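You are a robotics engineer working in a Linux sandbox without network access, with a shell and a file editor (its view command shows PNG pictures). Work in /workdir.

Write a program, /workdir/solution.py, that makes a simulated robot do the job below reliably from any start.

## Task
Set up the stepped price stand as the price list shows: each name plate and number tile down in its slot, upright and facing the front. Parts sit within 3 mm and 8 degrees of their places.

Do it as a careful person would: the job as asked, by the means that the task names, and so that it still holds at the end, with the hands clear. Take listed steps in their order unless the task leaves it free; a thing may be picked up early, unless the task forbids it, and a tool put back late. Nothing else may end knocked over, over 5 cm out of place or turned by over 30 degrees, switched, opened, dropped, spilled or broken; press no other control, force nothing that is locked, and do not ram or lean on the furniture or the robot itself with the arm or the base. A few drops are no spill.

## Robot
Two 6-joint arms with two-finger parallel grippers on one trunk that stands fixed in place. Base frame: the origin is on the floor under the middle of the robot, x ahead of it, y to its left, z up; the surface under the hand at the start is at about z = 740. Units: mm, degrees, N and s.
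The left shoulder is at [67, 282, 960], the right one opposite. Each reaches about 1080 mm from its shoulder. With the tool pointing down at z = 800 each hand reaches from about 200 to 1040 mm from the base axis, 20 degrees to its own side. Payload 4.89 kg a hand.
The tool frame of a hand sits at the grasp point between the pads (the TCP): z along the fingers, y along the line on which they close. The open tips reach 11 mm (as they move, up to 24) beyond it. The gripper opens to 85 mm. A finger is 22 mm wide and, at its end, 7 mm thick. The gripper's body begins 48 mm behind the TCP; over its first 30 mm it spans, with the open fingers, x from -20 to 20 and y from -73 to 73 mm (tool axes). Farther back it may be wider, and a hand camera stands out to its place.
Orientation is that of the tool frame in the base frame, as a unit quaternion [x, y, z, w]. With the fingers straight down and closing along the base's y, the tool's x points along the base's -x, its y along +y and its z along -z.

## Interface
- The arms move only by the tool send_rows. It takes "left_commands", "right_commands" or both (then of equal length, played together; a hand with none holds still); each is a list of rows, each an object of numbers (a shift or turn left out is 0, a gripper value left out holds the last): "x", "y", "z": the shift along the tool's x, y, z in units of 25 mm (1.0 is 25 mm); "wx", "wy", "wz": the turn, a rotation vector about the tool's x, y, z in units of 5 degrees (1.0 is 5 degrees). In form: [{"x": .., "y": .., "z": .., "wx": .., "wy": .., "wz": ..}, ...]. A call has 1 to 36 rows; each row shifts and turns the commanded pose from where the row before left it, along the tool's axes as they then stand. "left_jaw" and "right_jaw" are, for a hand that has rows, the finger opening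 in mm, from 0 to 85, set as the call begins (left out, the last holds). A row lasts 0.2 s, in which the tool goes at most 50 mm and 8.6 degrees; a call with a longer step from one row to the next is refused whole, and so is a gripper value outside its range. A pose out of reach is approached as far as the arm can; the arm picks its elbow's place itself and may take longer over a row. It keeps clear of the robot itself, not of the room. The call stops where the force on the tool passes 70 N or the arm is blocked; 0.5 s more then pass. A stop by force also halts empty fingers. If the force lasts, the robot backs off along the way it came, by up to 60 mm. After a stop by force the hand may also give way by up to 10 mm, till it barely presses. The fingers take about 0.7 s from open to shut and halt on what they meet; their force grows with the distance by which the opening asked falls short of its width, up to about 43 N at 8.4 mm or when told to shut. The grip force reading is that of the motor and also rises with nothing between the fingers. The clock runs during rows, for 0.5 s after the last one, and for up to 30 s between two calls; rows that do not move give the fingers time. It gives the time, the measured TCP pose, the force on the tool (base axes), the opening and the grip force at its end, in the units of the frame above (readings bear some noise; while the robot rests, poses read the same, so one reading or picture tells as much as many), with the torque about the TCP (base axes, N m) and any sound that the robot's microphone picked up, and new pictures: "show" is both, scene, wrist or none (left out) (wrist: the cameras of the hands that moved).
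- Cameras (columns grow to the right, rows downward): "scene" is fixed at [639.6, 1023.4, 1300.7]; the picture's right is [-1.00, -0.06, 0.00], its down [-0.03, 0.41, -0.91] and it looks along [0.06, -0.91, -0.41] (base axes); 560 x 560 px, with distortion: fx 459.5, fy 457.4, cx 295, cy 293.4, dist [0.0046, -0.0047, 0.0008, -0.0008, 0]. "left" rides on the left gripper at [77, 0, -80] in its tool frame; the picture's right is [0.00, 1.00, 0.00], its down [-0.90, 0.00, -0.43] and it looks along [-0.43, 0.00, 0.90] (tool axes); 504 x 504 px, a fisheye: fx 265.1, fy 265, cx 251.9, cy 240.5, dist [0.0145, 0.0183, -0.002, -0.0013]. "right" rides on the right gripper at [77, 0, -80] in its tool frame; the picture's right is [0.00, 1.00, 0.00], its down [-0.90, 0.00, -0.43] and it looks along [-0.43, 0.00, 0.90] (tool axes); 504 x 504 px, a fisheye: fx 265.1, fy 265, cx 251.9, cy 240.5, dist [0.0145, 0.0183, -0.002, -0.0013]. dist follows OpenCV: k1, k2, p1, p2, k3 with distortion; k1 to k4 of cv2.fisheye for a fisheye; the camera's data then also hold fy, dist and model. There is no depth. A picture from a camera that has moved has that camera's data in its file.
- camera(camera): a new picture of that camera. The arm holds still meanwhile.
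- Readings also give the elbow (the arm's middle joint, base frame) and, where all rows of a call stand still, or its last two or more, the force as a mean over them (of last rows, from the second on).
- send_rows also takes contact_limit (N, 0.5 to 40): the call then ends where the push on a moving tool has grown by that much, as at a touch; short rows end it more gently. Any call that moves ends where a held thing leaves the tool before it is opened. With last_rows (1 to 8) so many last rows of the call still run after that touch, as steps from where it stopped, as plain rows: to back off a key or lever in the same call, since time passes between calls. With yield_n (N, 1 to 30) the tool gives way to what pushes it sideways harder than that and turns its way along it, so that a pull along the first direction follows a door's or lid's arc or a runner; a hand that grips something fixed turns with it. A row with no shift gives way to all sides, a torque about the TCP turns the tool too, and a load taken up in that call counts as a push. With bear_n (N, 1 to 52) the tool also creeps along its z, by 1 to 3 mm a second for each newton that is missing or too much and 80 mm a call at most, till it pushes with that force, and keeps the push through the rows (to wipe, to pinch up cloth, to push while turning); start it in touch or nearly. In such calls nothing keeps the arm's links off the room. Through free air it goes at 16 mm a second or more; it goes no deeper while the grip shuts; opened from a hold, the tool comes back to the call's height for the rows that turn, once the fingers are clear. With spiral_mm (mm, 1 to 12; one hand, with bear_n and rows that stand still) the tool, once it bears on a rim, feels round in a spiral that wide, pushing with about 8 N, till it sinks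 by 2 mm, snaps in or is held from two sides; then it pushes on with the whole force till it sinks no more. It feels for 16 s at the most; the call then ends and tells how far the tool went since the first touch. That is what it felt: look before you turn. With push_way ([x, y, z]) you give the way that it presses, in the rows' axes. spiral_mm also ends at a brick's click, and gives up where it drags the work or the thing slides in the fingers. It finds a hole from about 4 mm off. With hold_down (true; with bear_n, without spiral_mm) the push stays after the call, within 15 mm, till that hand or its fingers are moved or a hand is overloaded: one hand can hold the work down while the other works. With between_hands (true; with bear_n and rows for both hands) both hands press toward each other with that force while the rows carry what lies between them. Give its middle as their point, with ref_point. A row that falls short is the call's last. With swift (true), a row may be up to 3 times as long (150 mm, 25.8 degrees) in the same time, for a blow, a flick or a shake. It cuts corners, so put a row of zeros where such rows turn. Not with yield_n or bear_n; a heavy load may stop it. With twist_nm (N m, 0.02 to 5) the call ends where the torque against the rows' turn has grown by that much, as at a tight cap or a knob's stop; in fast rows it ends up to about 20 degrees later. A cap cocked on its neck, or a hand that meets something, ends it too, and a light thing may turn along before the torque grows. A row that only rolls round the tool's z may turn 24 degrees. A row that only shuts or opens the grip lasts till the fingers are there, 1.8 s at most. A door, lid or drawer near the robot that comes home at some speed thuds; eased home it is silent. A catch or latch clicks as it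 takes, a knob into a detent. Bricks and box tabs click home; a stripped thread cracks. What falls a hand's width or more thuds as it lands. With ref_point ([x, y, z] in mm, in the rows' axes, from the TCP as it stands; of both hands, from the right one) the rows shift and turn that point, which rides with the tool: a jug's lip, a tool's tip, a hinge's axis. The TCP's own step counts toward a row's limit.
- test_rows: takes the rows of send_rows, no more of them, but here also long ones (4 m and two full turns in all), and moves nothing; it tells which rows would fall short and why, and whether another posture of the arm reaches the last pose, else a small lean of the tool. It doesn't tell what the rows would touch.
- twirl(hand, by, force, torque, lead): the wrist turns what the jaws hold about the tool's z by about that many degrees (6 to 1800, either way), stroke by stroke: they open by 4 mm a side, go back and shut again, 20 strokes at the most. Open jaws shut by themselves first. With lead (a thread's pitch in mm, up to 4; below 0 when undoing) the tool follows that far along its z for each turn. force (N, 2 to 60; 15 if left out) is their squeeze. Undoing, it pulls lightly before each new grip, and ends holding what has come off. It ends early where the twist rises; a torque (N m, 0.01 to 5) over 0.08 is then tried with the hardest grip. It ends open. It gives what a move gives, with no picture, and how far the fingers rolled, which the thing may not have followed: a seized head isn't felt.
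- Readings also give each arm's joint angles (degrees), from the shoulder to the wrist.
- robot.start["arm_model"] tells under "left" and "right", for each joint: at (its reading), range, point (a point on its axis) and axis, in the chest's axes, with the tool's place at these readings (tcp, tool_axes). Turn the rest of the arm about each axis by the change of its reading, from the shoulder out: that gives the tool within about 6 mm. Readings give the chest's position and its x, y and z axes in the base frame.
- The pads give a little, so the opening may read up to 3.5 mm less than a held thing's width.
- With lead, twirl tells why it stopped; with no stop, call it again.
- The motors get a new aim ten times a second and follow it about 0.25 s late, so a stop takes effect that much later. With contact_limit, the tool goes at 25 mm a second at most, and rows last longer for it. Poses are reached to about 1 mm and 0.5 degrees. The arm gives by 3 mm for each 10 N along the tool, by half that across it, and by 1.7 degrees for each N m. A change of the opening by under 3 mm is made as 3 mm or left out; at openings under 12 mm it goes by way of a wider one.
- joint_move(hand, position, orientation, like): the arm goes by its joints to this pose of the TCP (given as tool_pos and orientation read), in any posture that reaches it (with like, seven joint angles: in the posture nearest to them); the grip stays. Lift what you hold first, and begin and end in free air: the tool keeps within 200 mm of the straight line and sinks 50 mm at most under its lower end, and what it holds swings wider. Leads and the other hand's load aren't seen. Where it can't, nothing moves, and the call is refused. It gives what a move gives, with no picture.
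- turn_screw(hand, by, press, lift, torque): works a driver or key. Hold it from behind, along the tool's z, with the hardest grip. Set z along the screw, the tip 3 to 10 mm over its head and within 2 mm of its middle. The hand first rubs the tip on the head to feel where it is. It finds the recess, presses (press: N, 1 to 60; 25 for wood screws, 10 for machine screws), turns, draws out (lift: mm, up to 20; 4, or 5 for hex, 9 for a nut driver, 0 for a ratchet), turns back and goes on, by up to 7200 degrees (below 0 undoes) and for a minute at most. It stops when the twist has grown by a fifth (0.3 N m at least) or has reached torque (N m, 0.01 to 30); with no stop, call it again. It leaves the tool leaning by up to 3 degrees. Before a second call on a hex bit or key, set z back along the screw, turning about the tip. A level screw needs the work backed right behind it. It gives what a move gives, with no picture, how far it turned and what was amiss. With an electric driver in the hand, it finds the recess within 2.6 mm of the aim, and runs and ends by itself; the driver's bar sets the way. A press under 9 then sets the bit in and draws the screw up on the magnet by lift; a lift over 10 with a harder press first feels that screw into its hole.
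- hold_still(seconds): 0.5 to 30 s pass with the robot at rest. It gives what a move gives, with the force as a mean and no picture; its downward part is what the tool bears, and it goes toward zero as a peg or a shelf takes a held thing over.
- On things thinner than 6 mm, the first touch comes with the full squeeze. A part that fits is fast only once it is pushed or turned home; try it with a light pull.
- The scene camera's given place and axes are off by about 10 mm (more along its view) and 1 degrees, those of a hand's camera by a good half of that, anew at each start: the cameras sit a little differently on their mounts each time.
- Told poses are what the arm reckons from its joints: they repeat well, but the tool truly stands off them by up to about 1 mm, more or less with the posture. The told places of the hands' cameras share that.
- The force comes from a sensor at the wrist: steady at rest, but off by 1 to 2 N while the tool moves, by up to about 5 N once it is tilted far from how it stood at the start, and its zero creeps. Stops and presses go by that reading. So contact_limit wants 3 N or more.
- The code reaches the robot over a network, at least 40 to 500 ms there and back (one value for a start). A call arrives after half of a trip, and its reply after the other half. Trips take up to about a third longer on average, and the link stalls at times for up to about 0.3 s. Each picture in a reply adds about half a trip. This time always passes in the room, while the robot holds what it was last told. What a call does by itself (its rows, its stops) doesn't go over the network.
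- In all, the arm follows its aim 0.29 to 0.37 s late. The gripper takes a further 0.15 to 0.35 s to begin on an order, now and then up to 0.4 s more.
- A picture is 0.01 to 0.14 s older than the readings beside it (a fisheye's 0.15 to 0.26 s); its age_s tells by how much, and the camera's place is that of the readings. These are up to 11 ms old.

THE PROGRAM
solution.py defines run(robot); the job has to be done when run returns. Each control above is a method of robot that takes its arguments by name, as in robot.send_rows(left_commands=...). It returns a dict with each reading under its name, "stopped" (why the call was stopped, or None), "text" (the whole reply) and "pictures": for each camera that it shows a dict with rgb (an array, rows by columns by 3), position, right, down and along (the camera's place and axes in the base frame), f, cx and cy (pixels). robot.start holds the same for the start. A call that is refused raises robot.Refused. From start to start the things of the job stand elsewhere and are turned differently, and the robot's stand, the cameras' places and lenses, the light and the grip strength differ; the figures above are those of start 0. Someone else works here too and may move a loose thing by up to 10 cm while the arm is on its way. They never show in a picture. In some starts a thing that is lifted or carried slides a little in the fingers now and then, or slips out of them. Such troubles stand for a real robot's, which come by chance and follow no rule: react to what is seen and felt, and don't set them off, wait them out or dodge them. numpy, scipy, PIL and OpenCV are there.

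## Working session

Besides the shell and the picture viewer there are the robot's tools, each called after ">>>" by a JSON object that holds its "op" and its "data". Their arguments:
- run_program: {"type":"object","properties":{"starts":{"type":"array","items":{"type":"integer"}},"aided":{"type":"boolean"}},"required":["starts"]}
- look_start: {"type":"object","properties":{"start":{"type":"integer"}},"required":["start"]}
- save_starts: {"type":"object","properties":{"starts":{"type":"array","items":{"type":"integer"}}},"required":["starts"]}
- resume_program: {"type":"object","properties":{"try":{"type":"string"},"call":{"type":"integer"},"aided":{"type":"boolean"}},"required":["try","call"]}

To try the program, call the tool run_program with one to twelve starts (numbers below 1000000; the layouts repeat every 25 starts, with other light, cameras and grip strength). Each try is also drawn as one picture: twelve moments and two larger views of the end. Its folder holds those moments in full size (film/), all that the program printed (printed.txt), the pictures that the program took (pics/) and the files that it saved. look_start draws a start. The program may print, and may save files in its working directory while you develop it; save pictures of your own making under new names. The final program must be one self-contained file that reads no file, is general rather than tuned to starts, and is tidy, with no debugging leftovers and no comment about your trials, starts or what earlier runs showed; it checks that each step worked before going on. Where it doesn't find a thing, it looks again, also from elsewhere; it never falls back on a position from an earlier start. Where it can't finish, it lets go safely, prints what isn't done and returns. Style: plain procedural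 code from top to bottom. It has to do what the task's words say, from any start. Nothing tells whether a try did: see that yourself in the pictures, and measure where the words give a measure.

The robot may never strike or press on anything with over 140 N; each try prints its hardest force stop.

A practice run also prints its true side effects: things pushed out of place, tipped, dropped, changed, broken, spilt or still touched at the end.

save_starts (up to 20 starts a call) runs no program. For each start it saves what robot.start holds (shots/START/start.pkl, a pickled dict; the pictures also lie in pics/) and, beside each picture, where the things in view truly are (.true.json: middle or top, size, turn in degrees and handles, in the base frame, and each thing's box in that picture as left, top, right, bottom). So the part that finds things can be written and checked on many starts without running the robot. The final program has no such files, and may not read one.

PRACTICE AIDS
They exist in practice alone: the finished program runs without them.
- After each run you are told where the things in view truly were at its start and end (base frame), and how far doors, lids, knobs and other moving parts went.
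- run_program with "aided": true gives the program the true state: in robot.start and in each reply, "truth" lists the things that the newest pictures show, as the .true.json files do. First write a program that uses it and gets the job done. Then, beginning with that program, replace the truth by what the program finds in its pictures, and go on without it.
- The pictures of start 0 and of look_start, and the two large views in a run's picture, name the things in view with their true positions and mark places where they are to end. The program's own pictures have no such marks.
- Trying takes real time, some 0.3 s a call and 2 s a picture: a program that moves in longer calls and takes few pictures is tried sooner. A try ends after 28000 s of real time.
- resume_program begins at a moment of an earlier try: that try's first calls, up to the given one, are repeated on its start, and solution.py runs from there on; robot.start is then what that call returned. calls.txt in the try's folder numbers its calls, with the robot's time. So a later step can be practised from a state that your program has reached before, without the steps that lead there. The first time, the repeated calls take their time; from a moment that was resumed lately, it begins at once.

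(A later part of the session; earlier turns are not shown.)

View /workdir/tmp/a.png

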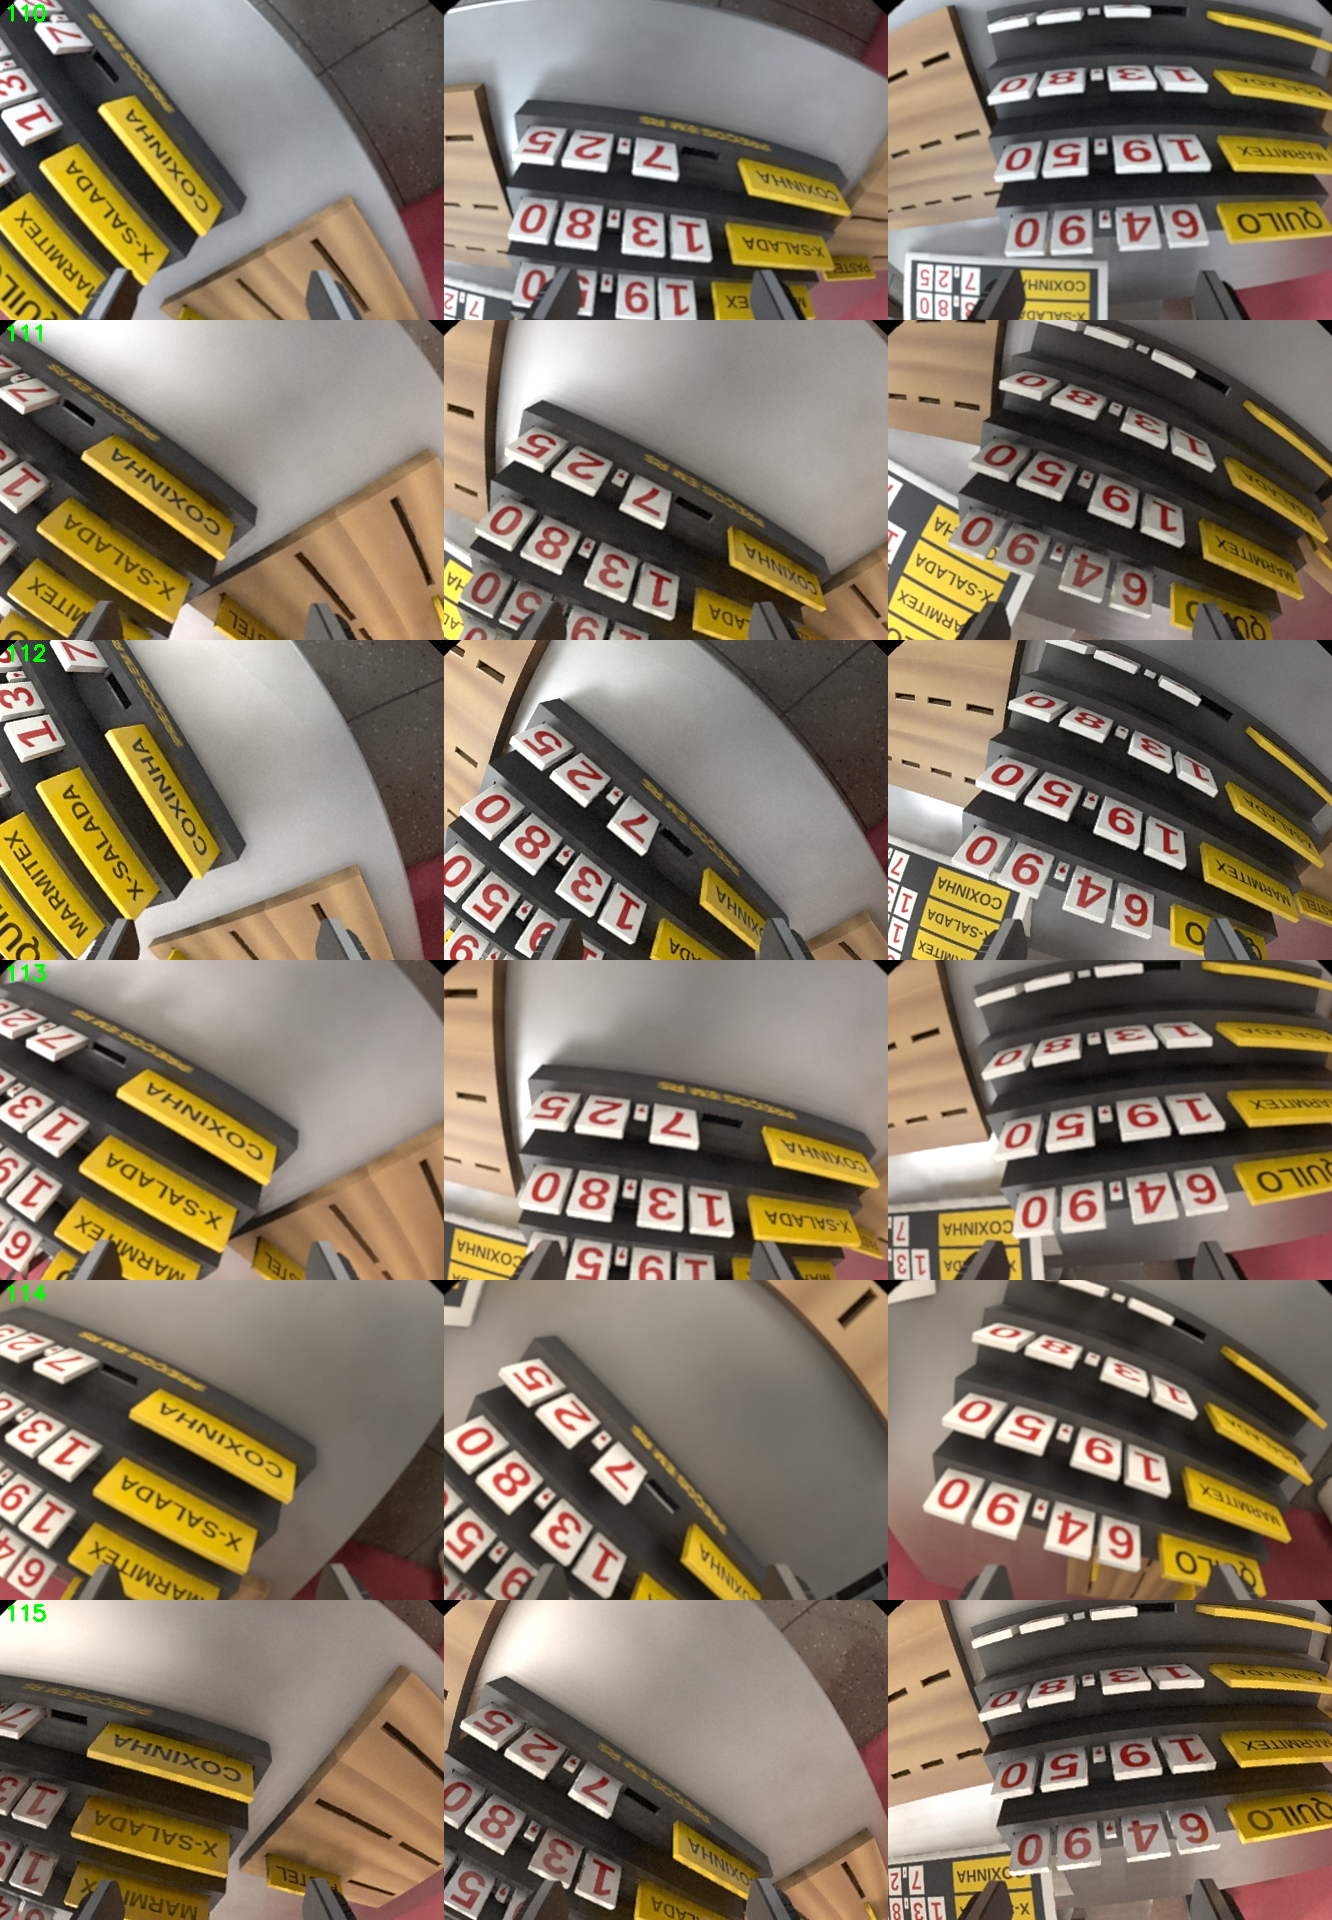

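>>> {"op": "run_program", "data": {"starts": [116,117,118,119,120,121,122,123,124,125,127,128]}}

```text
start 116: the program ran to its end; ended at 1183 s after 440 calls; force stops 0; side effects: none; picture: runs/018_start116/film.png
truly, at the start (base frame, mm): stepped price stand middle [827.0, 28.0, 809.0], turned -134.0 degrees; kilo name plate middle [873.0, 325.0, 772.0], turned -136.0 degrees; number six tile middle [690.0, -144.0, 772.0], turned -135.0 degrees; number four tile middle [552.0, -156.0, 772.0], turned -135.0 degrees; number nine tile middle [578.0, -257.0, 772.0], turned -135.0 degrees; number zero tile middle [563.0, -17.0, 772.0], turned -135.0 degrees; takeaway name plate middle [1095.0, 288.0, 772.0], turned -136.0 degrees; number one tile middle [450.0, -129.0, 772.0], turned -135.0 degrees; number nine tile middle [540.0, -294.0, 772.0], turned -135.0 degrees; number five tile middle [514.0, -193.0, 772.0], turned -135.0 degrees; number zero tile middle [525.0, -54.0, 772.0], turned -135.0 degrees; burger name plate middle [936.0, 260.0, 772.0], turned -136.0 degrees; number one tile middle [413.0, -167.0, 772.0], turned -135.0 degrees; number three tile middle [589.0, -118.0, 772.0], turned -135.0 degrees; number eight tile middle [615.0, -219.0, 772.0], turned -135.0 degrees; number zero tile middle [488.0, -92.0, 772.0], turned -135.0 degrees
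truly, at the end (base frame, mm): stepped price stand middle [827.0, 28.0, 809.0], turned -134.0 degrees; kilo name plate middle [928.0, 49.0, 874.0], turned -134.0 degrees; number six tile middle [866.0, -16.0, 874.0], turned -134.0 degrees; number four tile middle [841.0, -42.0, 874.0], turned -134.0 degrees; number nine tile middle [807.0, -77.0, 874.0], turned -134.0 degrees; number zero tile middle [782.0, -102.0, 874.0], turned -134.0 degrees; takeaway name plate middle [896.0, 80.0, 842.0], turned -134.0 degrees; number one tile middle [800.0, 46.0, 810.0], turned -134.0 degrees; number nine tile middle [807.0, -11.0, 842.0], turned -134.0 degrees; number five tile middle [774.0, -46.0, 842.0], turned -134.0 degrees; number zero tile middle [749.0, -72.0, 842.0], turned -134.0 degrees; burger name plate middle [863.0, 111.0, 810.0], turned -134.0 degrees; number one tile middle [832.0, 15.0, 842.0], turned -134.0 degrees; number three tile middle [775.0, 20.0, 810.0], turned -134.0 degrees; number eight tile middle [743.0, -14.0, 810.0], turned -134.0 degrees; number zero tile middle [717.0, -40.0, 810.0], turned -134.0 degrees
The stand shows the price list.

start 117: the program ran to its end; ended at 916 s after 359 calls; force stops 0; side effects: none; picture: runs/018_start117/film.png
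truly, at the start (base frame, mm): stepped price stand middle [528.0, 559.0, 809.0], turned -94.0 degrees; kilo name plate middle [325.0, 832.0, 772.0], turned -92.0 degrees; number six tile middle [511.0, 343.0, 772.0], turned -85.0 degrees; number four tile middle [430.0, 230.0, 772.0], turned -85.0 degrees; number nine tile middle [524.0, 185.0, 772.0], turned -85.0 degrees; number zero tile middle [331.0, 328.0, 772.0], turned -85.0 degrees; takeaway name plate middle [510.0, 959.0, 772.0], turned -92.0 degrees; number one tile middle [345.0, 169.0, 772.0], turned -85.0 degrees; number nine tile middle [529.0, 132.0, 772.0], turned -85.0 degrees; number five tile middle [435.0, 177.0, 772.0], turned -85.0 degrees; number zero tile middle [336.0, 275.0, 772.0], turned -85.0 degrees; burger name plate middle [415.0, 828.0, 772.0], turned -92.0 degrees; number one tile middle [349.0, 116.0, 772.0], turned -85.0 degrees; number three tile middle [425.0, 283.0, 772.0], turned -85.0 degrees; number eight tile middle [520.0, 237.0, 772.0], turned -85.0 degrees; number zero tile middle [340.0, 222.0, 772.0], turned -85.0 degrees
truly, at the end (base frame, mm): stepped price stand middle [528.0, 559.0, 809.0], turned -94.0 degrees; kilo name plate middle [592.0, 640.0, 874.0], turned -94.0 degrees; number six tile middle [586.0, 550.0, 874.0], turned -94.0 degrees; number four tile middle [583.0, 514.0, 874.0], turned -94.0 degrees; number nine tile middle [580.0, 466.0, 874.0], turned -94.0 degrees; number zero tile middle [532.0, 433.0, 842.0], turned -94.0 degrees; takeaway name plate middle [547.0, 643.0, 842.0], turned -94.0 degrees; number one tile middle [541.0, 553.0, 842.0], turned -94.0 degrees; number nine tile middle [538.0, 517.0, 842.0], turned -94.0 degrees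; number five tile middle [535.0, 469.0, 842.0], turned -94.0 degrees; number zero tile middle [577.0, 431.0, 874.0], turned -94.0 degrees; burger name plate middle [502.0, 646.0, 810.0], turned -94.0 degrees; number one tile middle [495.0, 556.0, 810.0], turned -94.0 degrees; number three tile middle [493.0, 521.0, 810.0], turned -94.0 degrees; number eight tile middle [490.0, 473.0, 810.0], turned -94.0 degrees; number zero tile middle [488.0, 437.0, 810.0], turned -94.0 degrees
The stand shows the price list.

start 118: the program ran to its end; ended at 1140 s after 418 calls; force stops 0; side effects: none; picture: runs/018_start118/film.png
truly, at the start (base frame, mm): stepped price stand middle [576.0, 520.0, 809.0], turned -165.0 degrees; kilo name plate middle [395.0, 767.0, 772.0], turned -96.0 degrees; number six tile middle [587.0, 298.0, 772.0], turned -82.0 degrees; number four tile middle [512.0, 181.0, 772.0], turned -82.0 degrees; number nine tile middle [609.0, 141.0, 772.0], turned -82.0 degrees; number zero tile middle [409.0, 273.0, 772.0], turned -82.0 degrees; takeaway name plate middle [587.0, 881.0, 772.0], turned -96.0 degrees; number one tile middle [431.0, 116.0, 772.0], turned -82.0 degrees; number nine tile middle [616.0, 88.0, 772.0], turned -82.0 degrees; number five tile middle [520.0, 128.0, 772.0], turned -82.0 degrees; number zero tile middle [416.0, 221.0, 772.0], turned -82.0 degrees; burger name plate middle [484.0, 757.0, 772.0], turned -96.0 degrees; number one tile middle [438.0, 63.0, 772.0], turned -82.0 degrees; number three tile middle [505.0, 233.0, 772.0], turned -82.0 degrees; number eight tile middle [602.0, 193.0, 772.0], turned -82.0 degrees; number zero tile middle [423.0, 168.0, 772.0], turned -82.0 degrees
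truly, at the end (base frame, mm): stepped price stand middle [576.0, 520.0, 809.0], turned -165.0 degrees; kilo name plate middle [673.0, 487.0, 874.0], turned -165.0 degrees; number six tile middle [586.0, 463.0, 874.0], turned -165.0 degrees; number four tile middle [551.0, 454.0, 874.0], turned -165.0 degrees; number nine tile middle [505.0, 441.0, 874.0], turned -165.0 degrees; number zero tile middle [447.0, 518.0, 810.0], turned -165.0 degrees; takeaway name plate middle [662.0, 530.0, 842.0], turned -165.0 degrees; number one tile middle [562.0, 550.0, 810.0], turned -165.0 degrees; number nine tile middle [540.0, 498.0, 842.0], turned -165.0 degrees; number five tile middle [435.0, 562.0, 778.0], turned -165.0 degrees; number zero tile middle [459.0, 475.0, 842.0], turned -165.0 degrees; burger name plate middle [649.0, 573.0, 810.0], turned -165.0 degrees; number one tile middle [575.0, 506.0, 842.0], turned -165.0 degrees; number three tile middle [528.0, 541.0, 810.0], turned -165.0 degrees; number eight tile middle [482.0, 528.0, 810.0], turned -165.0 degrees; number zero tile middle [470.0, 431.0, 874.0], turned -165.0 degrees
The stand shows the price list.

start 119: the program ran to its end; ended at 1078 s after 359 calls; force stops 0; side effects: none; picture: runs/018_start119/film.png
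truly, at the start (base frame, mm): stepped price stand middle [486.0, 599.0, 809.0], turned 12.0 degrees; kilo name plate middle [330.0, 809.0, 772.0], turned -90.0 degrees; number six tile middle [540.0, 349.0, 772.0], turned -84.0 degrees; number four tile middle [463.0, 234.0, 772.0], turned -84.0 degrees; number nine tile middle [558.0, 191.0, 772.0], turned -84.0 degrees; number zero tile middle [361.0, 329.0, 772.0], turned -84.0 degrees; takeaway name plate middle [510.0, 942.0, 772.0], turned -90.0 degrees; number one tile middle [379.0, 171.0, 772.0], turned -84.0 degrees; number nine tile middle [564.0, 138.0, 772.0], turned -84.0 degrees; number five tile middle [468.0, 181.0, 772.0], turned -84.0 degrees; number zero tile middle [367.0, 276.0, 772.0], turned -84.0 degrees; burger name plate middle [420.0, 808.0, 772.0], turned -90.0 degrees; number one tile middle [385.0, 118.0, 772.0], turned -84.0 degrees; number three tile middle [457.0, 286.0, 772.0], turned -84.0 degrees; number eight tile middle [552.0, 243.0, 772.0], turned -84.0 degrees; number zero tile middle [373.0, 224.0, 772.0], turned -84.0 degrees
truly, at the end (base frame, mm): stepped price stand middle [486.0, 599.0, 809.0], turned 12.0 degrees; kilo name plate middle [391.0, 638.0, 874.0], turned 12.0 degrees; number six tile middle [478.0, 656.0, 874.0], turned 12.0 degrees; number four tile middle [514.0, 665.0, 874.0], turned 12.0 degrees; number nine tile middle [561.0, 674.0, 874.0], turned 12.0 degrees; number zero tile middle [596.0, 682.0, 874.0], turned 12.0 degrees; takeaway name plate middle [401.0, 594.0, 842.0], turned 12.0 degrees; number one tile middle [498.0, 568.0, 810.0], turned 12.0 degrees; number nine tile middle [523.0, 620.0, 842.0], turned 12.0 degrees; number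 five tile middle [624.0, 550.0, 778.0], turned 12.0 degrees; number zero tile middle [606.0, 637.0, 842.0], turned 12.0 degrees; burger name plate middle [410.0, 550.0, 810.0], turned 12.0 degrees; number one tile middle [488.0, 612.0, 842.0], turned 12.0 degrees; number three tile middle [532.0, 576.0, 810.0], turned 12.0 degrees; number eight tile middle [579.0, 586.0, 810.0], turned 12.0 degrees; number zero tile middle [615.0, 594.0, 810.0], turned 12.0 degrees
The stand shows the price list.

start 120: the program ran to its end; ended at 1056 s after 391 calls; force stops 0; side effects: none; picture: runs/018_start120/film.png
truly, at the start (base frame, mm): stepped price stand middle [794.0, 133.0, 809.0], turned -137.0 degrees; kilo name plate middle [901.0, 396.0, 772.0], turned -138.0 degrees; number six tile middle [674.0, -58.0, 772.0], turned -132.0 degrees; number four tile middle [536.0, -76.0, 772.0], turned -132.0 degrees; number nine tile middle [567.0, -176.0, 772.0], turned -132.0 degrees; number zero tile middle [540.0, 63.0, 772.0], turned -132.0 degrees; takeaway name plate middle [1121.0, 352.0, 772.0], turned -138.0 degrees; number one tile middle [434.0, -55.0, 772.0], turned -132.0 degrees; number nine tile middle [532.0, -215.0, 772.0], turned -132.0 degrees; number five tile middle [500.0, -115.0, 772.0], turned -132.0 degrees; number zero tile middle [505.0, 24.0, 772.0], turned -132.0 degrees; burger name plate middle [962.0, 329.0, 772.0], turned -138.0 degrees; number one tile middle [398.0, -95.0, 772.0], turned -132.0 degrees; number three tile middle [571.0, -37.0, 772.0], turned -132.0 degrees; number eight tile middle [603.0, -136.0, 772.0], turned -132.0 degrees; number zero tile middle [469.0, -16.0, 772.0], turned -132.0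 degrees
truly, at the end (base frame, mm): stepped price stand middle [794.0, 133.0, 809.0], turned -137.0 degrees; kilo name plate middle [896.0, 148.0, 874.0], turned -137.0 degrees; number six tile middle [830.0, 87.0, 874.0], turned -137.0 degrees; number four tile middle [804.0, 62.0, 874.0], turned -137.0 degrees; number nine tile middle [769.0, 30.0, 874.0], turned -137.0 degrees; number zero tile middle [712.0, 38.0, 842.0], turned -137.0 degrees; takeaway name plate middle [865.0, 181.0, 842.0], turned -137.0 degrees; number one tile middle [800.0, 120.0, 842.0], turned -137.0 degrees; number nine tile middle [773.0, 95.0, 842.0], turned -137.0 degrees; number five tile middle [738.0, 63.0, 842.0], turned -137.0 degrees; number zero tile middle [743.0, 5.0, 874.0], turned -137.0 degrees; burger name plate middle [834.0, 214.0, 810.0], turned -137.0 degrees; number one tile middle [769.0, 153.0, 810.0], turned -137.0 degrees; number three tile middle [742.0, 128.0, 810.0], turned -137.0 degrees; number eight tile middle [707.0, 96.0, 810.0], turned -137.0 degrees; number zero tile middle [681.0, 71.0, 810.0], turned -137.0 degrees
The stand shows the price list.

start 121: the program ran to its end; ended at 1060 s after 420 calls; force stops 0; side effects: none; picture: runs/018_start121/film.png
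truly, at the start (base frame, mm): stepped price stand middle [517.0, 533.0, 809.0], turned -90.0 degrees; kilo name plate middle [356.0, 800.0, 772.0], turned -86.0 degrees; number six tile middle [519.0, 324.0, 772.0], turned -90.0 degrees; number four tile middle [429.0, 219.0, 772.0], turned -90.0 degrees; number nine tile middle [519.0, 165.0, 772.0], turned -90.0 degrees; number zero tile middle [339.0, 325.0, 772.0], turned -90.0 degrees; takeaway name plate middle [525.0, 948.0, 772.0], turned -86.0 degrees; number one tile middle [339.0, 166.0, 772.0], turned -90.0 degrees; number nine tile middle [519.0, 112.0, 772.0], turned -90.0 degrees; number five tile middle [429.0, 166.0, 772.0], turned -90.0 degrees; number zero tile middle [339.0, 272.0, 772.0], turned -90.0 degrees; burger name plate middle [446.0, 807.0, 772.0], turned -86.0 degrees; number one tile middle [339.0, 113.0, 772.0], turned -90.0 degrees; number three tile middle [429.0, 272.0, 772.0], turned -90.0 degrees; number eight tile middle [519.0, 218.0, 772.0], turned -90.0 degrees; number zero tile middle [339.0, 219.0, 772.0], turned -90.0 degrees
truly, at the end (base frame, mm): stepped price stand middle [517.0, 533.0, 809.0], turned -90.0 degrees; kilo name plate middle [574.0, 618.0, 874.0], turned -90.0 degrees; number six tile middle [575.0, 528.0, 874.0], turned -90.0 degrees; number four tile middle [575.0, 492.0, 874.0], turned -89.0 degrees; number nine tile middle [530.0, 492.0, 842.0], turned -90.0 degrees; number zero tile middle [531.0, 408.0, 842.0], turned -90.0 degrees; takeaway name plate middle [529.0, 618.0, 842.0], turned -90.0 degrees; number one tile middle [484.0, 528.0, 810.0], turned -90.0 degrees; number nine tile middle [576.0, 444.0, 874.0], turned -90.0 degrees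; number five tile middle [530.0, 444.0, 842.0], turned -89.0 degrees; number zero tile middle [576.0, 408.0, 874.0], turned -90.0 degrees; burger name plate middle [484.0, 618.0, 810.0], turned -90.0 degrees; number one tile middle [530.0, 528.0, 842.0], turned -90.0 degrees; number three tile middle [485.0, 492.0, 810.0], turned -89.0 degrees; number eight tile middle [485.0, 444.0, 810.0], turned -90.0 degrees; number zero tile middle [486.0, 407.0, 810.0], turned -90.0 degrees
The stand shows the price list.

start 122: the program ran to its end; ended at 956 s after 384 calls; force stops 0; side effects: none; picture: runs/018_start122/film.png
truly, at the start (base frame, mm): stepped price stand middle [767.0, 13.0, 809.0], turned -127.0 degrees; kilo name plate middle [872.0, 290.0, 772.0], turned -140.0 degrees; number six tile middle [668.0, -209.0, 772.0], turned -136.0 degrees; number four tile middle [529.0, -219.0, 772.0], turned -136.0 degrees; number nine tile middle [554.0, -320.0, 772.0], turned -136.0 degrees; number zero tile middle [543.0, -80.0, 772.0], turned -136.0 degrees; takeaway name plate middle [1090.0, 239.0, 772.0], turned -140.0 degrees; number one tile middle [429.0, -191.0, 772.0], turned -136.0 degrees; number nine tile middle [516.0, -357.0, 772.0], turned -136.0 degrees; number five tile middle [491.0, -255.0, 772.0], turned -136.0 degrees; number zero tile middle [505.0, -117.0, 772.0], turned -136.0 degrees; burger name plate middle [930.0, 221.0, 772.0], turned -140.0 degrees; number one tile middle [391.0, -228.0, 772.0], turned -136.0 degrees; number three tile middle [567.0, -182.0, 772.0], turned -136.0 degrees; number eight tile middle [592.0, -283.0, 772.0], turned -136.0 degrees; number zero tile middle [467.0, -154.0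, 772.0], turned -136.0 degrees
truly, at the end (base frame, mm): stepped price stand middle [768.0, 13.0, 809.0], turned -127.0 degrees; kilo name plate middle [865.0, 45.0, 874.0], turned -127.0 degrees; number six tile middle [810.0, -27.0, 874.0], turned -127.0 degrees; number four tile middle [789.0, -55.0, 874.0], turned -127.0 degrees; number nine tile middle [760.0, -94.0, 874.0], turned -127.0 degrees; number zero tile middle [739.0, -122.0, 874.0], turned -127.0 degrees; takeaway name plate middle [829.0, 73.0, 842.0], turned -127.0 degrees; number one tile middle [739.0, 27.0, 810.0], turned -127.0 degrees; number nine tile middle [753.0, -29.0, 842.0], turned -127.0 degrees; number five tile middle [724.0, -67.0, 842.0], turned -127.0 degrees; number zero tile middle [667.0, -69.0, 810.0], turned -127.0 degrees; burger name plate middle [794.0, 99.0, 810.0], turned -127.0 degrees; number one tile middle [775.0, 1.0, 842.0], turned -127.0 degrees; number three tile middle [717.0, -2.0, 810.0], turned -127.0 degrees; number eight tile middle [688.0, -39.0, 810.0], turned -127.0 degrees; number zero tile middle [703.0, -96.0, 842.0], turned -127.0 degrees
The stand shows the price list.

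start 123: the program ran to its end; ended at 2144 s after 722 calls; force stops 0; side effects: none; picture: runs/018_start123/film.png
truly, at the start (base frame, mm): stepped price stand middle [477.0, 565.0, 809.0], turned -170.0 degrees; kilo name plate middle [321.0, 793.0, 772.0], turned -91.0 degrees; number six tile middle [546.0, 330.0, 772.0], turned -89.0 degrees; number four tile middle [457.0, 222.0, 772.0], turned -89.0 degrees; number nine tile middle [548.0, 171.0, 772.0], turned -89.0 degrees; number zero tile middle [366.0, 327.0, 772.0], turned -89.0 degrees; takeaway name plate middle [503.0, 925.0, 772.0], turned -91.0 degrees; number one tile middle [368.0, 168.0, 772.0], turned -89.0 degrees; number nine tile middle [549.0, 118.0, 772.0], turned -89.0 degrees; number five tile middle [458.0, 169.0, 772.0], turned -89.0 degrees; number zero tile middle [367.0, 274.0, 772.0], turned -89.0 degrees; burger name plate middle [411.0, 792.0, 772.0], turned -91.0 degrees; number one tile middle [369.0, 115.0, 772.0], turned -89.0 degrees; number three tile middle [457.0, 275.0, 772.0], turned -89.0 degrees; number eight tile middle [547.0, 224.0, 772.0], turned -89.0 degrees; number zero tile middle [367.0, 221.0, 772.0], turned -89.0 degrees
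truly, at the end (base frame, mm): stepped price stand middle [477.0, 565.0, 809.0], turned -170.0 degrees; kilo name plate middle [570.0, 523.0, 874.0], turned -169.0 degrees; number six tile middle [483.0, 507.0, 874.0], turned -170.0 degrees; number four tile middle [447.0, 500.0, 874.0], turned -170.0 degrees; number nine tile middle [400.0, 491.0, 874.0], turned -170.0 degrees; number zero tile middle [348.0, 573.0, 810.0], turned -170.0 degrees; takeaway name plate middle [562.0, 567.0, 842.0], turned -170.0 degrees; number one tile middle [466.0, 596.0, 810.0], turned -170.0 degrees; number nine tile middle [439.0, 544.0, 842.0], turned -170.0 degrees; number five tile middle [340.0, 618.0, 778.0], turned -170.0 degrees; number zero tile middle [356.0, 529.0, 842.0], turned -170.0 degrees; burger name plate middle [555.0, 612.0, 810.0], turned -170.0 degrees; number one tile middle [475.0, 551.0, 842.0], turned -170.0 degrees; number three tile middle [431.0, 589.0, 810.0], turned -170.0 degrees; number eight tile middle [383.0, 581.0, 810.0], turned -170.0 degrees; number zero tile middle [364.0, 485.0, 874.0], turned -169.0 degrees
The stand shows the price list.

start 124: the program ran to its end; ended at 1083 s after 372 calls; force stops 0; side effects: none; picture: runs/018_start124/film.png
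truly, at the start (base frame, mm): stepped price stand middle [461.0, 550.0, 809.0], turned -94.0 degrees; kilo name plate middle [357.0, 823.0, 772.0], turned -96.0 degrees; number six tile middle [528.0, 342.0, 772.0], turned -88.0 degrees; number four tile middle [441.0, 234.0, 772.0], turned -88.0 degrees; number nine tile middle [532.0, 183.0, 772.0], turned -88.0 degrees; number zero tile middle [348.0, 337.0, 772.0], turned -88.0 degrees; takeaway name plate middle [549.0, 938.0, 772.0], turned -96.0 degrees; number one tile middle [353.0, 178.0, 772.0], turned -88.0 degrees; number nine tile middle [534.0, 130.0, 772.0], turned -88.0 degrees; number five tile middle [443.0, 181.0, 772.0], turned -88.0 degrees; number zero tile middle [350.0, 284.0, 772.0], turned -88.0 degrees; burger name plate middle [446.0, 814.0, 772.0], turned -96.0 degrees; number one tile middle [354.0, 125.0, 772.0], turned -88.0 degrees; number three tile middle [440.0, 287.0, 772.0], turned -88.0 degrees; number eight tile middle [531.0, 236.0, 772.0], turned -88.0 degrees; number zero tile middle [351.0, 231.0, 772.0], turned -88.0 degrees
truly, at the end (base frame, mm): stepped price stand middle [461.0, 550.0, 809.0], turned -94.0 degrees; kilo name plate middle [525.0, 630.0, 874.0], turned -94.0 degrees; number six tile middle [519.0, 541.0, 874.0], turned -94.0 degrees; number four tile middle [517.0, 505.0, 874.0], turned -94.0 degrees; number nine tile middle [472.0, 508.0, 842.0], turned -94.0 degrees; number zero tile middle [421.0, 427.0, 810.0], turned -94.0 degrees; takeaway name plate middle [481.0, 634.0, 842.0], turned -94.0 degrees; number one tile middle [474.0, 544.0, 842.0], turned -94.0 degrees; number nine tile middle [513.0, 457.0, 874.0], turned -94.0 degrees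; number five tile middle [376.0, 430.0, 778.0], turned -94.0 degrees; number zero tile middle [465.0, 425.0, 842.0], turned -94.0 degrees; burger name plate middle [436.0, 637.0, 810.0], turned -94.0 degrees; number one tile middle [429.0, 547.0, 810.0], turned -94.0 degrees; number three tile middle [426.0, 511.0, 810.0], turned -94.0 degrees; number eight tile middle [424.0, 464.0, 810.0], turned -94.0 degrees; number zero tile middle [510.0, 421.0, 874.0], turned -94.0 degrees
The stand shows the price list.

start 125: the program ran to its end; ended at 939 s after 367 calls; force stops 0; side effects: none; picture: runs/018_start125/film.png
truly, at the start (base frame, mm): stepped price stand middle [739.0, 109.0, 809.0], turned -136.0 degrees; kilo name plate middle [842.0, 347.0, 772.0], turned -133.0 degrees; number six tile middle [657.0, -108.0, 772.0], turned -131.0 degrees; number four tile middle [520.0, -128.0, 772.0], turned -131.0 degrees; number nine tile middle [553.0, -227.0, 772.0], turned -131.0 degrees; number zero tile middle [522.0, 11.0, 772.0], turned -131.0 degrees; takeaway name plate middle [1065.0, 324.0, 772.0], turned -133.0 degrees; number one tile middle [417.0, -109.0, 772.0], turned -131.0 degrees; number nine tile middle [518.0, -267.0, 772.0], turned -131.0 degrees; number five tile middle [485.0, -168.0, 772.0], turned -131.0 degrees; number zero tile middle [487.0, -29.0, 772.0], turned -131.0 degrees; burger name plate middle [908.0, 286.0, 772.0], turned -133.0 degrees; number one tile middle [382.0, -148.0, 772.0], turned -131.0 degrees; number three tile middle [555.0, -88.0, 772.0], turned -131.0 degrees; number eight tile middle [587.0, -188.0, 772.0], turned -131.0 degrees; number zero tile middle [452.0, -69.0,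 772.0], turned -131.0 degrees
truly, at the end (base frame, mm): stepped price stand middle [739.0, 109.0, 809.0], turned -136.0 degrees; kilo name plate middle [840.0, 126.0, 874.0], turned -136.0 degrees; number six tile middle [775.0, 64.0, 874.0], turned -137.0 degrees; number four tile middle [749.0, 39.0, 874.0], turned -136.0 degrees; number nine tile middle [718.0, 71.0, 842.0], turned -136.0 degrees; number zero tile middle [657.0, 13.0, 842.0], turned -136.0 degrees; takeaway name plate middle [809.0, 159.0, 842.0], turned -136.0 degrees; number one tile middle [743.0, 96.0, 842.0], turned -136.0 degrees; number nine tile middle [714.0, 5.0, 874.0], turned -136.0 degrees; number five tile middle [684.0, 38.0, 842.0], turned -137.0 degrees; number zero tile middle [689.0, -19.0, 874.0], turned -136.0 degrees; burger name plate middle [778.0, 190.0, 810.0], turned -136.0 degrees; number one tile middle [712.0, 129.0, 810.0], turned -136.0 degrees; number three tile middle [686.0, 104.0, 810.0], turned -136.0 degrees; number eight tile middle [653.0, 71.0, 810.0], turned -136.0 degrees; number zero tile middle [627.0, 46.0, 810.0], turned -136.0 degrees
The stand shows the price list.

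start 127: the program ran to its end; ended at 205 s after 56 calls; force stops 0; side effects: none; picture: runs/018_start127/film.png
truly, at the start (base frame, mm): stepped price stand middle [804.0, -41.0, 809.0], turned -134.0 degrees; kilo name plate middle [893.0, 289.0, 772.0], turned -138.0 degrees; number six tile middle [692.0, -220.0, 772.0], turned -136.0 degrees; number four tile middle [553.0, -229.0, 772.0], turned -136.0 degrees; number nine tile middle [578.0, -331.0, 772.0], turned -136.0 degrees; number zero tile middle [567.0, -91.0, 772.0], turned -136.0 degrees; takeaway name plate middle [1113.0, 245.0, 772.0], turned -138.0 degrees; number one tile middle [453.0, -201.0, 772.0], turned -136.0 degrees; number nine tile middle [540.0, -367.0, 772.0], turned -136.0 degrees; number five tile middle [515.0, -266.0, 772.0], turned -136.0 degrees; number zero tile middle [529.0, -127.0, 772.0], turned -136.0 degrees; burger name plate middle [953.0, 222.0, 772.0], turned -138.0 degrees; number one tile middle [414.0, -238.0, 772.0], turned -136.0 degrees; number three tile middle [591.0, -192.0, 772.0], turned -136.0 degrees; number eight tile middle [616.0, -294.0, 772.0], turned -136.0 degrees; number zero tile middle [491.0, -164.0, 772.0], turned -136.0 degrees
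truly, at the end (base frame, mm): stepped price stand middle [804.0, -41.0, 809.0], turned -134.0 degrees; number six tile middle [692.0, -220.0, 772.0], turned -136.0 degrees; number four tile middle [553.0, -229.0, 772.0], turned -136.0 degrees; number nine tile middle [578.0, -331.0, 772.0], turned -136.0 degrees; number zero tile middle [567.0, -91.0, 772.0], turned -136.0 degrees; takeaway name plate middle [1113.0, 245.0, 772.0], turned -138.0 degrees; number one tile middle [453.0, -201.0, 772.0], turned -136.0 degrees; number nine tile middle [540.0, -367.0, 772.0], turned -136.0 degrees; number five tile middle [515.0, -266.0, 772.0], turned -136.0 degrees; number zero tile middle [529.0, -127.0, 772.0], turned -136.0 degrees; number one tile middle [414.0, -238.0, 772.0], turned -136.0 degrees; number three tile middle [591.0, -192.0, 772.0], turned -136.0 degrees; number eight tile middle [616.0, -294.0, 772.0], turned -136.0 degrees; number zero tile middle [491.0, -164.0, 772.0], turned -136.0 degrees; number seven tile middle [654.0, -257.0, 772.0], turned -136.0 degrees; number two tile middle [629.0, -155.0, 772.0], turned -136.0 degrees
Trouble: can't find the price list again
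Not done: no part is set

start 128: the program ran to its end; ended at 1059 s after 398 calls; force stops 0; side effects: none; picture: runs/018_start128/film.png
truly, at the start (base frame, mm): stepped price stand middle [800.0, -29.0, 809.0], turned -131.0 degrees; kilo name plate middle [862.0, 280.0, 772.0], turned -124.0 degrees; number six tile middle [658.0, -178.0, 772.0], turned -130.0 degrees; number four tile middle [521.0, -201.0, 772.0], turned -130.0 degrees; number nine tile middle [556.0, -300.0, 772.0], turned -130.0 degrees; number zero tile middle [520.0, -62.0, 772.0], turned -130.0 degrees; takeaway name plate middle [1086.0, 289.0, 772.0], turned -124.0 degrees; number one tile middle [418.0, -184.0, 772.0], turned -130.0 degrees; number nine tile middle [522.0, -340.0, 772.0], turned -130.0 degrees; number five tile middle [487.0, -242.0, 772.0], turned -130.0 degrees; number zero tile middle [486.0, -103.0, 772.0], turned -130.0 degrees; burger name plate middle [936.0, 229.0, 772.0], turned -124.0 degrees; number one tile middle [384.0, -225.0, 772.0], turned -130.0 degrees; number three tile middle [555.0, -161.0, 772.0], turned -130.0 degrees; number eight tile middle [590.0, -259.0, 772.0], turned -130.0 degrees; number zero tile middle [452.0, -143.0, 772.0], turned -130.0 degrees
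truly, at the end (base frame, mm): stepped price stand middle [800.0, -29.0, 809.0], turned -131.0 degrees; kilo name plate middle [899.0, -3.0, 874.0], turned -131.0 degrees; number six tile middle [840.0, -71.0, 874.0], turned -131.0 degrees; number four tile middle [817.0, -97.0, 874.0], turned -131.0 degrees; number nine tile middle [782.0, -68.0, 842.0], turned -131.0 degrees; number zero tile middle [694.0, -103.0, 810.0], turned -131.0 degrees; takeaway name plate middle [865.0, 27.0, 842.0], turned -131.0 degrees; number one tile middle [806.0, -41.0, 842.0], turned -131.0 degrees; number nine tile middle [785.0, -134.0, 874.0], turned -131.0 degrees; number five tile middle [659.0, -73.0, 778.0], turned -131.0 degrees; number zero tile middle [728.0, -132.0, 842.0], turned -131.0 degrees; burger name plate middle [831.0, 57.0, 810.0], turned -131.0 degrees; number one tile middle [772.0, -12.0, 810.0], turned -131.0 degrees; number three tile middle [748.0, -39.0, 810.0], turned -131.0 degrees; number eight tile middle [717.0, -75.0, 810.0], turned -131.0 degrees; number zero tile middle [763.0, -161.0, 874.0], turned -131.0 degrees
The stand shows the price list.
```

```bash
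cd /workdir && python3 tmp/sm.py '018*' | cut -c1-330 && python3 tmp/rec.py '018*' | uniq | cut -c1-330; cut -c1-220 runs/018_start127/log.txt | grep -v confidence | tail -60
```

```text
018_start116 ['READ_OK'] [('0.89', '0.12')] conf [0.82, 0.71, 0.84, 0.8] part 0.29 set 21 / 21 spiral 1 again 0 2 lost 1  1172 FINAL The stand shows the price list.
     260:1.00 x0.1 z-2.9 r-0.0 err[0] ; 362:0.44 x0.0 z1.0 r0.0 err[0] ; 379:0.67 x0.4 z-8.4 r0.2 err[0] 
018_start117 ['READ_OK'] [('0.82', '0.12')] conf [0.64, 0.92, 0.93, 0.86] part 0.7 set 21 / 21 spiral 0 again 0 0 lost 0  910 FINAL The stand shows the price list.
018_start118 ['READ_OK'] [('0.83', '0.11')] conf [0.76, 0.82, 0.84, 0.73] part 0.52 set 21 / 21 spiral 11 again 0 0 lost 0  1135 FINAL The stand shows the price list.
     400:1.00 x1.2 z-16.4 r-1.8 err[0] 
018_start119 ['READ_OK'] [('0.88', '0.11')] conf [0.88, 0.86, 0.91, 0.74] part 0.93 set 21 / 21 spiral 1 again 0 0 lost 0  1070 FINAL The stand shows the price list.
     100:1.00 x-1.0 z-2.4 r0.0 err[0] ; 117:1.00 x1.4 z-8.0 r-2.8 err[0] ; 184:1.00 x1.1 z-9.1 r-2.9 err[0] ; 268:1.00 x1.4 z-4.7 r-2.0 err[0] ; 313:1.00 x0.4 z-4.7 r-0.5 err[0] 
018_start120 ['READ_OK'] [('0.91', '0.12')] conf [0.8, 0.83, 0.88, 0.83] part 0.62 set 21 / 21 spiral 0 again 0 2 lost 0  1048 FINAL The stand shows the price list.
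     52:1.00 x-0.2 z-4.9 r-2.6 err[0] ; 147:1.00 x1.1 z-16.6 r-1.7 err[0] 
018_start121 ['READ_OK'] [('0.88', '0.11')] conf [0.83, 0.82, 0.98, 0.83] part 0.74 set 21 / 21 spiral 2 again 0 0 lost 1  1054 FINAL The stand shows the price list.
     51:1.00 x-0.1 z-2.8 r-0.3 err[0] ; 170:0.84 x-0.0 z-20.6 r-1.9 err[0] ; 191:1.00 x0.0 z-3.1 r0.1 err[0] ; 385:1.00 x0.6 z-3.9 r-1.1 err[0] 
018_start122 ['READ_OK'] [('0.83', '0.12')] conf [0.79, 0.91, 0.89, 0.83] part 0.68 set 21 / 21 spiral 3 again 0 2 lost 0  948 FINAL The stand shows the price list.
018_start123 ['READ_OK'] [('0.86', '0.11')] conf [0.81, 0.73, 0.68, 0.59] part 0.44 set 42 / 42 spiral 7 again 0 0 lost 6  2134 FINAL The stand shows the price list.
     101:1.00 x-0.5 z3.2 r0.1 err[0] ; 484:0.85 x-0.2 z-24.9 r4.4 err[0] ; 535:0.87 x0.3 z-21.3 r-2.1 err[0] 
018_start124 ['READ_OK'] [('0.89', '0.11')] conf [0.83, 0.87, 0.96, 0.81] part 0.64 set 21 / 21 spiral 5 again 0 0 lost 0  1077 FINAL The stand shows the price list.
     152:0.00 x-0.0 z0.0 r0.0 err[0] ; 225:0.44 x0.1 z-0.6 r-0.1 err[0] 
018_start125 ['READ_OK'] [('0.91', '0.11')] conf [0.48, 0.72, 0.86, 0.78] part 0.66 set 21 / 21 spiral 6 again 0 1 lost 0  931 FINAL The stand shows the price list.
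     290:0.84 x0.2 z-2.7 r-0.1 err[0] 
018_start127 [] [] conf [-1, -1, -1, -1] part -1 set 0 / 0 spiral 0 again 1 0 lost 0  200 FINAL Trouble: can't find the price list again FINAL Not done: no part is set
018_start128 ['READ_OK'] [('0.92', '0.11')] conf [0.78, 0.86, 0.63, 0.77] part 0.83 set 21 / 21 spiral 1 again 0 2 lost 0  1050 FINAL The stand shows the price list.
== 018_start116
8#12 
    l6>stand[0, 0, 0] gT0 !223drop pF GONE226 S233:0.96 z770  tileR S242:0.98 z771  tileR FT[0.97,-0.95,-0.46,-1.00] 8#12 S242:0.89 z775  tileR S250:0.89 z775  tileR FT[0.93,-0.87,-0.60,-1.00] 9#13 
    l6>stand[0, 0, 0] gT33 H260:1.00[0.1, 0.3, -2.9, -0.2, -0.0, 0.0][0.0]None pT set_part=True
0#0 
    r6>stand[0, 0, 0] gT0 pT set_part=True
== 018_start117
== 018_start118
0#2 
    l6>stand[0, 0, 0] gT0 H400:1.00[1.2, -0.0, -16.4, 0.0, -1.8, 0.0][0.0]None !401 !404 pT set_part=True
== 018_start119
== 018_start120
0#1 
    l6>stand[0, 0, 0] gT0 pT set_part=True
== 018_start121
6#10 
    l6>stand[0, 0, 0] gT0 !308drop pF S318:1.00 z773  tileR S326:1.00 z773  tileR FT[-1.00,0.97,-1.00,-0.62] 6#10 
    l6>tile rack[0, 0, 180] gT46 !338 !341 pT FT[0.00,-0.75,0.00,-1.00] 6#10 
    l6>stand[0, 0, 0] gT30 !358 pT set_part=True
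0#1 
    l6>stand[0, 0, 0] gT15 !405 !406sp pT set_part=True
== 018_start122
== 018_start123
1#3 
    l6>stand[0, 0, 0] gT0 !171drop pF S181:1.00 z761  tileR S189:0.75 z761  tileR FF[0.00,-1.00,0.00,-1.00] 1#3 
    l30>plate rack[69, -69, -69] gT0 !197drop pF S207:0.90 z761  tileR S215:0.80 z761  tileR FT[0.00,-0.67,0.00,0.93] 1#3 
    l30>tile rack[-90, 0, 0] gT1 !225 pT 
    l30>plate rack[0, 0, 0] gT45 !242 pT 
    l6>stand[0, 0, 0] gT0 !258 pT set_part=True
3#6 
    l6>stand[0, 0, 0] gT0 !271drop pF S281:0.94 z761  tileR S289:0.89 z760  tileR FF[-1.00,0.00,-1.00,0.00] 3#6 
    l30>plate rack[69, -69, -69] gT0 !300 pT FF[0.00,-1.00,0.00,-1.00] 3#6 
    l30>plate rack[0, 0, 0] gT45 !317drop pF S327:0.90 z760  plateR S335:0.92 z760  plateR FF[0.00,-1.00,0.00,-1.00] 3#6 
    l30>tile rack[90, 0, 0] gT0 pT FF[0.00,-1.00,0.00,-1.00] 3#6 
    l30>tile rack[0, 0, 0] gT45 !361 !362sp pT FF[-0.54,-0.61,0.51,-1.00] 3#6 
    l30>plate rack[90, 0, 0] gT46 pT FF[0.00,-1.00,0.00,-1.00] 3#6 
    l30>tile rack[0, 0, 0] gT45 !403 pT FF[-0.53,-0.61,0.55,-1.00] 3#6 
    l30>plate rack[90, 0, 0] gT46 !422 pT FF[0.00,-1.00,0.00,-1.00] 3#6 
    l30>tile rack[0, 0, 0] gT45 !442drop pF S452:0.96 z775  tileR S460:0.94 z775  tileR FT[0.94,-0.91,-0.61,-1.00] 3#6 
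    l6>tile rack[0, 0, 0] gT8 pT 
    l6>stand[0, 0, 0] gT0 H484:0.85[-0.2, 0.1, -24.9, -0.0, 4.4, 0.1][0.0]None !485 !488 pT set_part=True
0#0 
    r6>tile rack[0, 0, 180] gT0 H535:0.87[0.3, -0.5, -21.3, -0.2, -2.1, 0.1][0.0]None !536 !539 pT FT[0.00,-0.46,0.00,-1.00] 0#0 
    l6>stand[0, 0, 0] gT15 pT set_part=True
0#2 
    l6>stand[0, 0, 0] gT0 !683 pT set_part=True
6#10 S705:1.00 z873 slot stand S713:1.00 z873 slot stand FT[-0.63,0.98,-1.00,-0.34] 6#10 set_part=True
0#2 set_part=True
== 018_start124
== 018_start125
== 018_start127
== 018_start128
0#2 
    r6>stand[0, 0, 0] gT0 pT set_part=True
< make_world <<run_path>._Rec object at 0x7eff1401bcb0>  =   t=0 cpu=0.3
> locate  [viewNone,viewNone,view3,view5] price list 
  < look_at  arr(636, 3) [-158.61   82.31  420.  ] lowest=1070.00 = view8 left stray [-25.  52.  -1.] lean 31 t=29 cpu=0.1
  < look_at  arr(636, 3) [-179.87  111.09  420.  ] lowest=1070.00 = view12 right stray [-0.  0.  2.] lean 12 t=46 cpu=0.1
< locate = None price list [ 894.6 -572.7  740.    26.3] t=46 cpu=2.6
> locate  [viewNone,viewNone,view3,view5,view8,view12] tile rack 
  < look_at  arr(334, 3) [-110.38   45.12  420.  ] lowest=1070.00 = view14 right stray [1. 0. 2.] lean 6 t=54 cpu=0.1
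< locate = None price list [ 894.6 -572.7  740.    26.3] | tile rack [ 552.7 -227.9  740.    44.3] t=54 cpu=1.9
> locate  list7 plate rack 
  < look_at  arr(232, 3) [-198.62  -53.29  420.  ] lowest=1070.00 = view16 right stray [-0. -1.  1.] lean 21 t=64 cpu=0.1
< locate = None price list [ 894.6 -572.7  740.    26.3] | tile rack [ 552.7 -227.9  740.    44.3] | plate rack [1007.8  266.9  740.  -138.2] t=64 cpu=2.0
> locate  list8 stand 
  < look_at  arr(787, 3) [-159.98    8.56  420.  ] lowest=1070.00 = view18 right stray [ 1. -0.  2.] lean 2 t=75 cpu=0.1
< locate = None price list [ 894.6 -572.7  740.    26.3] | tile rack [ 552.7 -227.9  740.    44.3] | plate rack [1007.8  266.9  740.  -138.2] | stand [ 808.1  -38.4  740.  -134.2] t=75 cpu=5.1
> calibrate  right 
  < look_at  arr(334, 3) [  0.   0. 290.] [right] -140  = view20 right stray [1. 0. 2.] lean 5 t=82 cpu=0.1
  < look_at  arr(334, 3) [  0.   0. 290.] [right] -50  = view22 right stray [3. 2. 1.] lean 5 t=87 cpu=0.1
  < look_at  arr(787, 3) [  0.   0. 290.] [right] -10  = view24 right stray [1. 0. 1.] lean 2 t=92 cpu=0.1
  < look_at  arr(334, 3) [  0.   0. 290.] [right] 50  = view26 right stray [0. 1. 3.] lean 6 t=98 cpu=0.1
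  < look_at  arr(334, 3) [  0.   0. 290.] [right] 140  = view28 right stray [-1. -1.  2.] lean 6 t=104 cpu=0.1
< calibrate = None MOUNT [-0.77  1.48 -3.81 -0.07 -1.12 -0.22] price list [ 894.6 -572.7  740.    26.3] | tile rack [ 553.2 -229.4  740.    44. ] | plate rack [1003.6  266.9  739.5 -138.1] | stand [ 804.3  -41.6  740.4 -
> read_jobs  
  > read_rack  plate rack 0 
    < look_at  arr(152, 3) [-89.83  99.93 148.14]  = view32 left stray [ 1. -1.  0.] lean 22 t=123 cpu=0.2
    < look_at  arr(152, 3) [-89.83  99.93 148.14]  = view34 left stray [ 2. -1. -1.] lean 22 t=127 cpu=0.2
    < look_at  arr(152, 3) [-89.83  99.93 148.14]  = view36 left stray [-0. -1.  0.] lean 33 t=130 cpu=0.2
  < read_rack = None price list [ 894.6 -572.7  740.    26.3] | tile rack [ 553.2 -229.4  740.    44. ] | plate rack [ 999.   270.2  740.5 -137.6] | stand [ 804.3  -41.6  740.4 -134.4] t=130 cpu=0.6
  > read_rack  tile rack 0 
    < look_at  arr(280, 3) [-93.69  96.57 147.98]  = view38 left stray [-0. -0. -0.] lean 23 t=138 cpu=0.2
    < look_at  arr(280, 3) [-93.69  96.57 147.98]  = view40 left stray [ 1.  0. -0.] lean 23 t=143 cpu=0.2
    < look_at  arr(280, 3) [-93.69  96.57 147.98]  = view42 left stray [ 0.  0. -1.] lean 25 t=147 cpu=0.2
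  < read_rack = None price list [ 894.6 -572.7  740.    26.3] | tile rack [ 548.9 -226.2  740.6 -135.6] | plate rack [ 999.   270.2  740.5 -137.6] | stand [ 804.3  -41.6  740.4 -134.4] t=147 cpu=0.8
  > read_list  0 
    < look_at  arr(8, 3) [  71.44 -144.78  177.59]  = view46 right stray [ 2. -1.  4.] lean 21 t=167 cpu=0.2
    > find_again  price list 
      < look_at  arr(636, 3) [-107.58   68.39  330.  ] roll=None lowest=1072.22 = view49 right stray [-1. -1.  5.] lean 6 t=178 cpu=0.1
      < look_at  arr(636, 3) [-107.58   68.39  420.  ] roll=-90 lowest=1072.22 = view51 right stray [-0. -0.  6.] lean 6 t=184 cpu=0.1
      < look_at  arr(636, 3) [-107.58   68.39  420.  ] roll=90 lowest=1072.22 = view53 right stray [ 1. -1.  5.] lean 7 t=193 cpu=0.1
      < look_at  arr(636, 3) [-107.58   68.39  500.  ] roll=0 lowest=1072.22 = view55 right stray [-21.  27. -19.] lean 21 t=200 cpu=0.1
FINAL Trouble: can't find the price list again
FINAL Not done: no part is set
```

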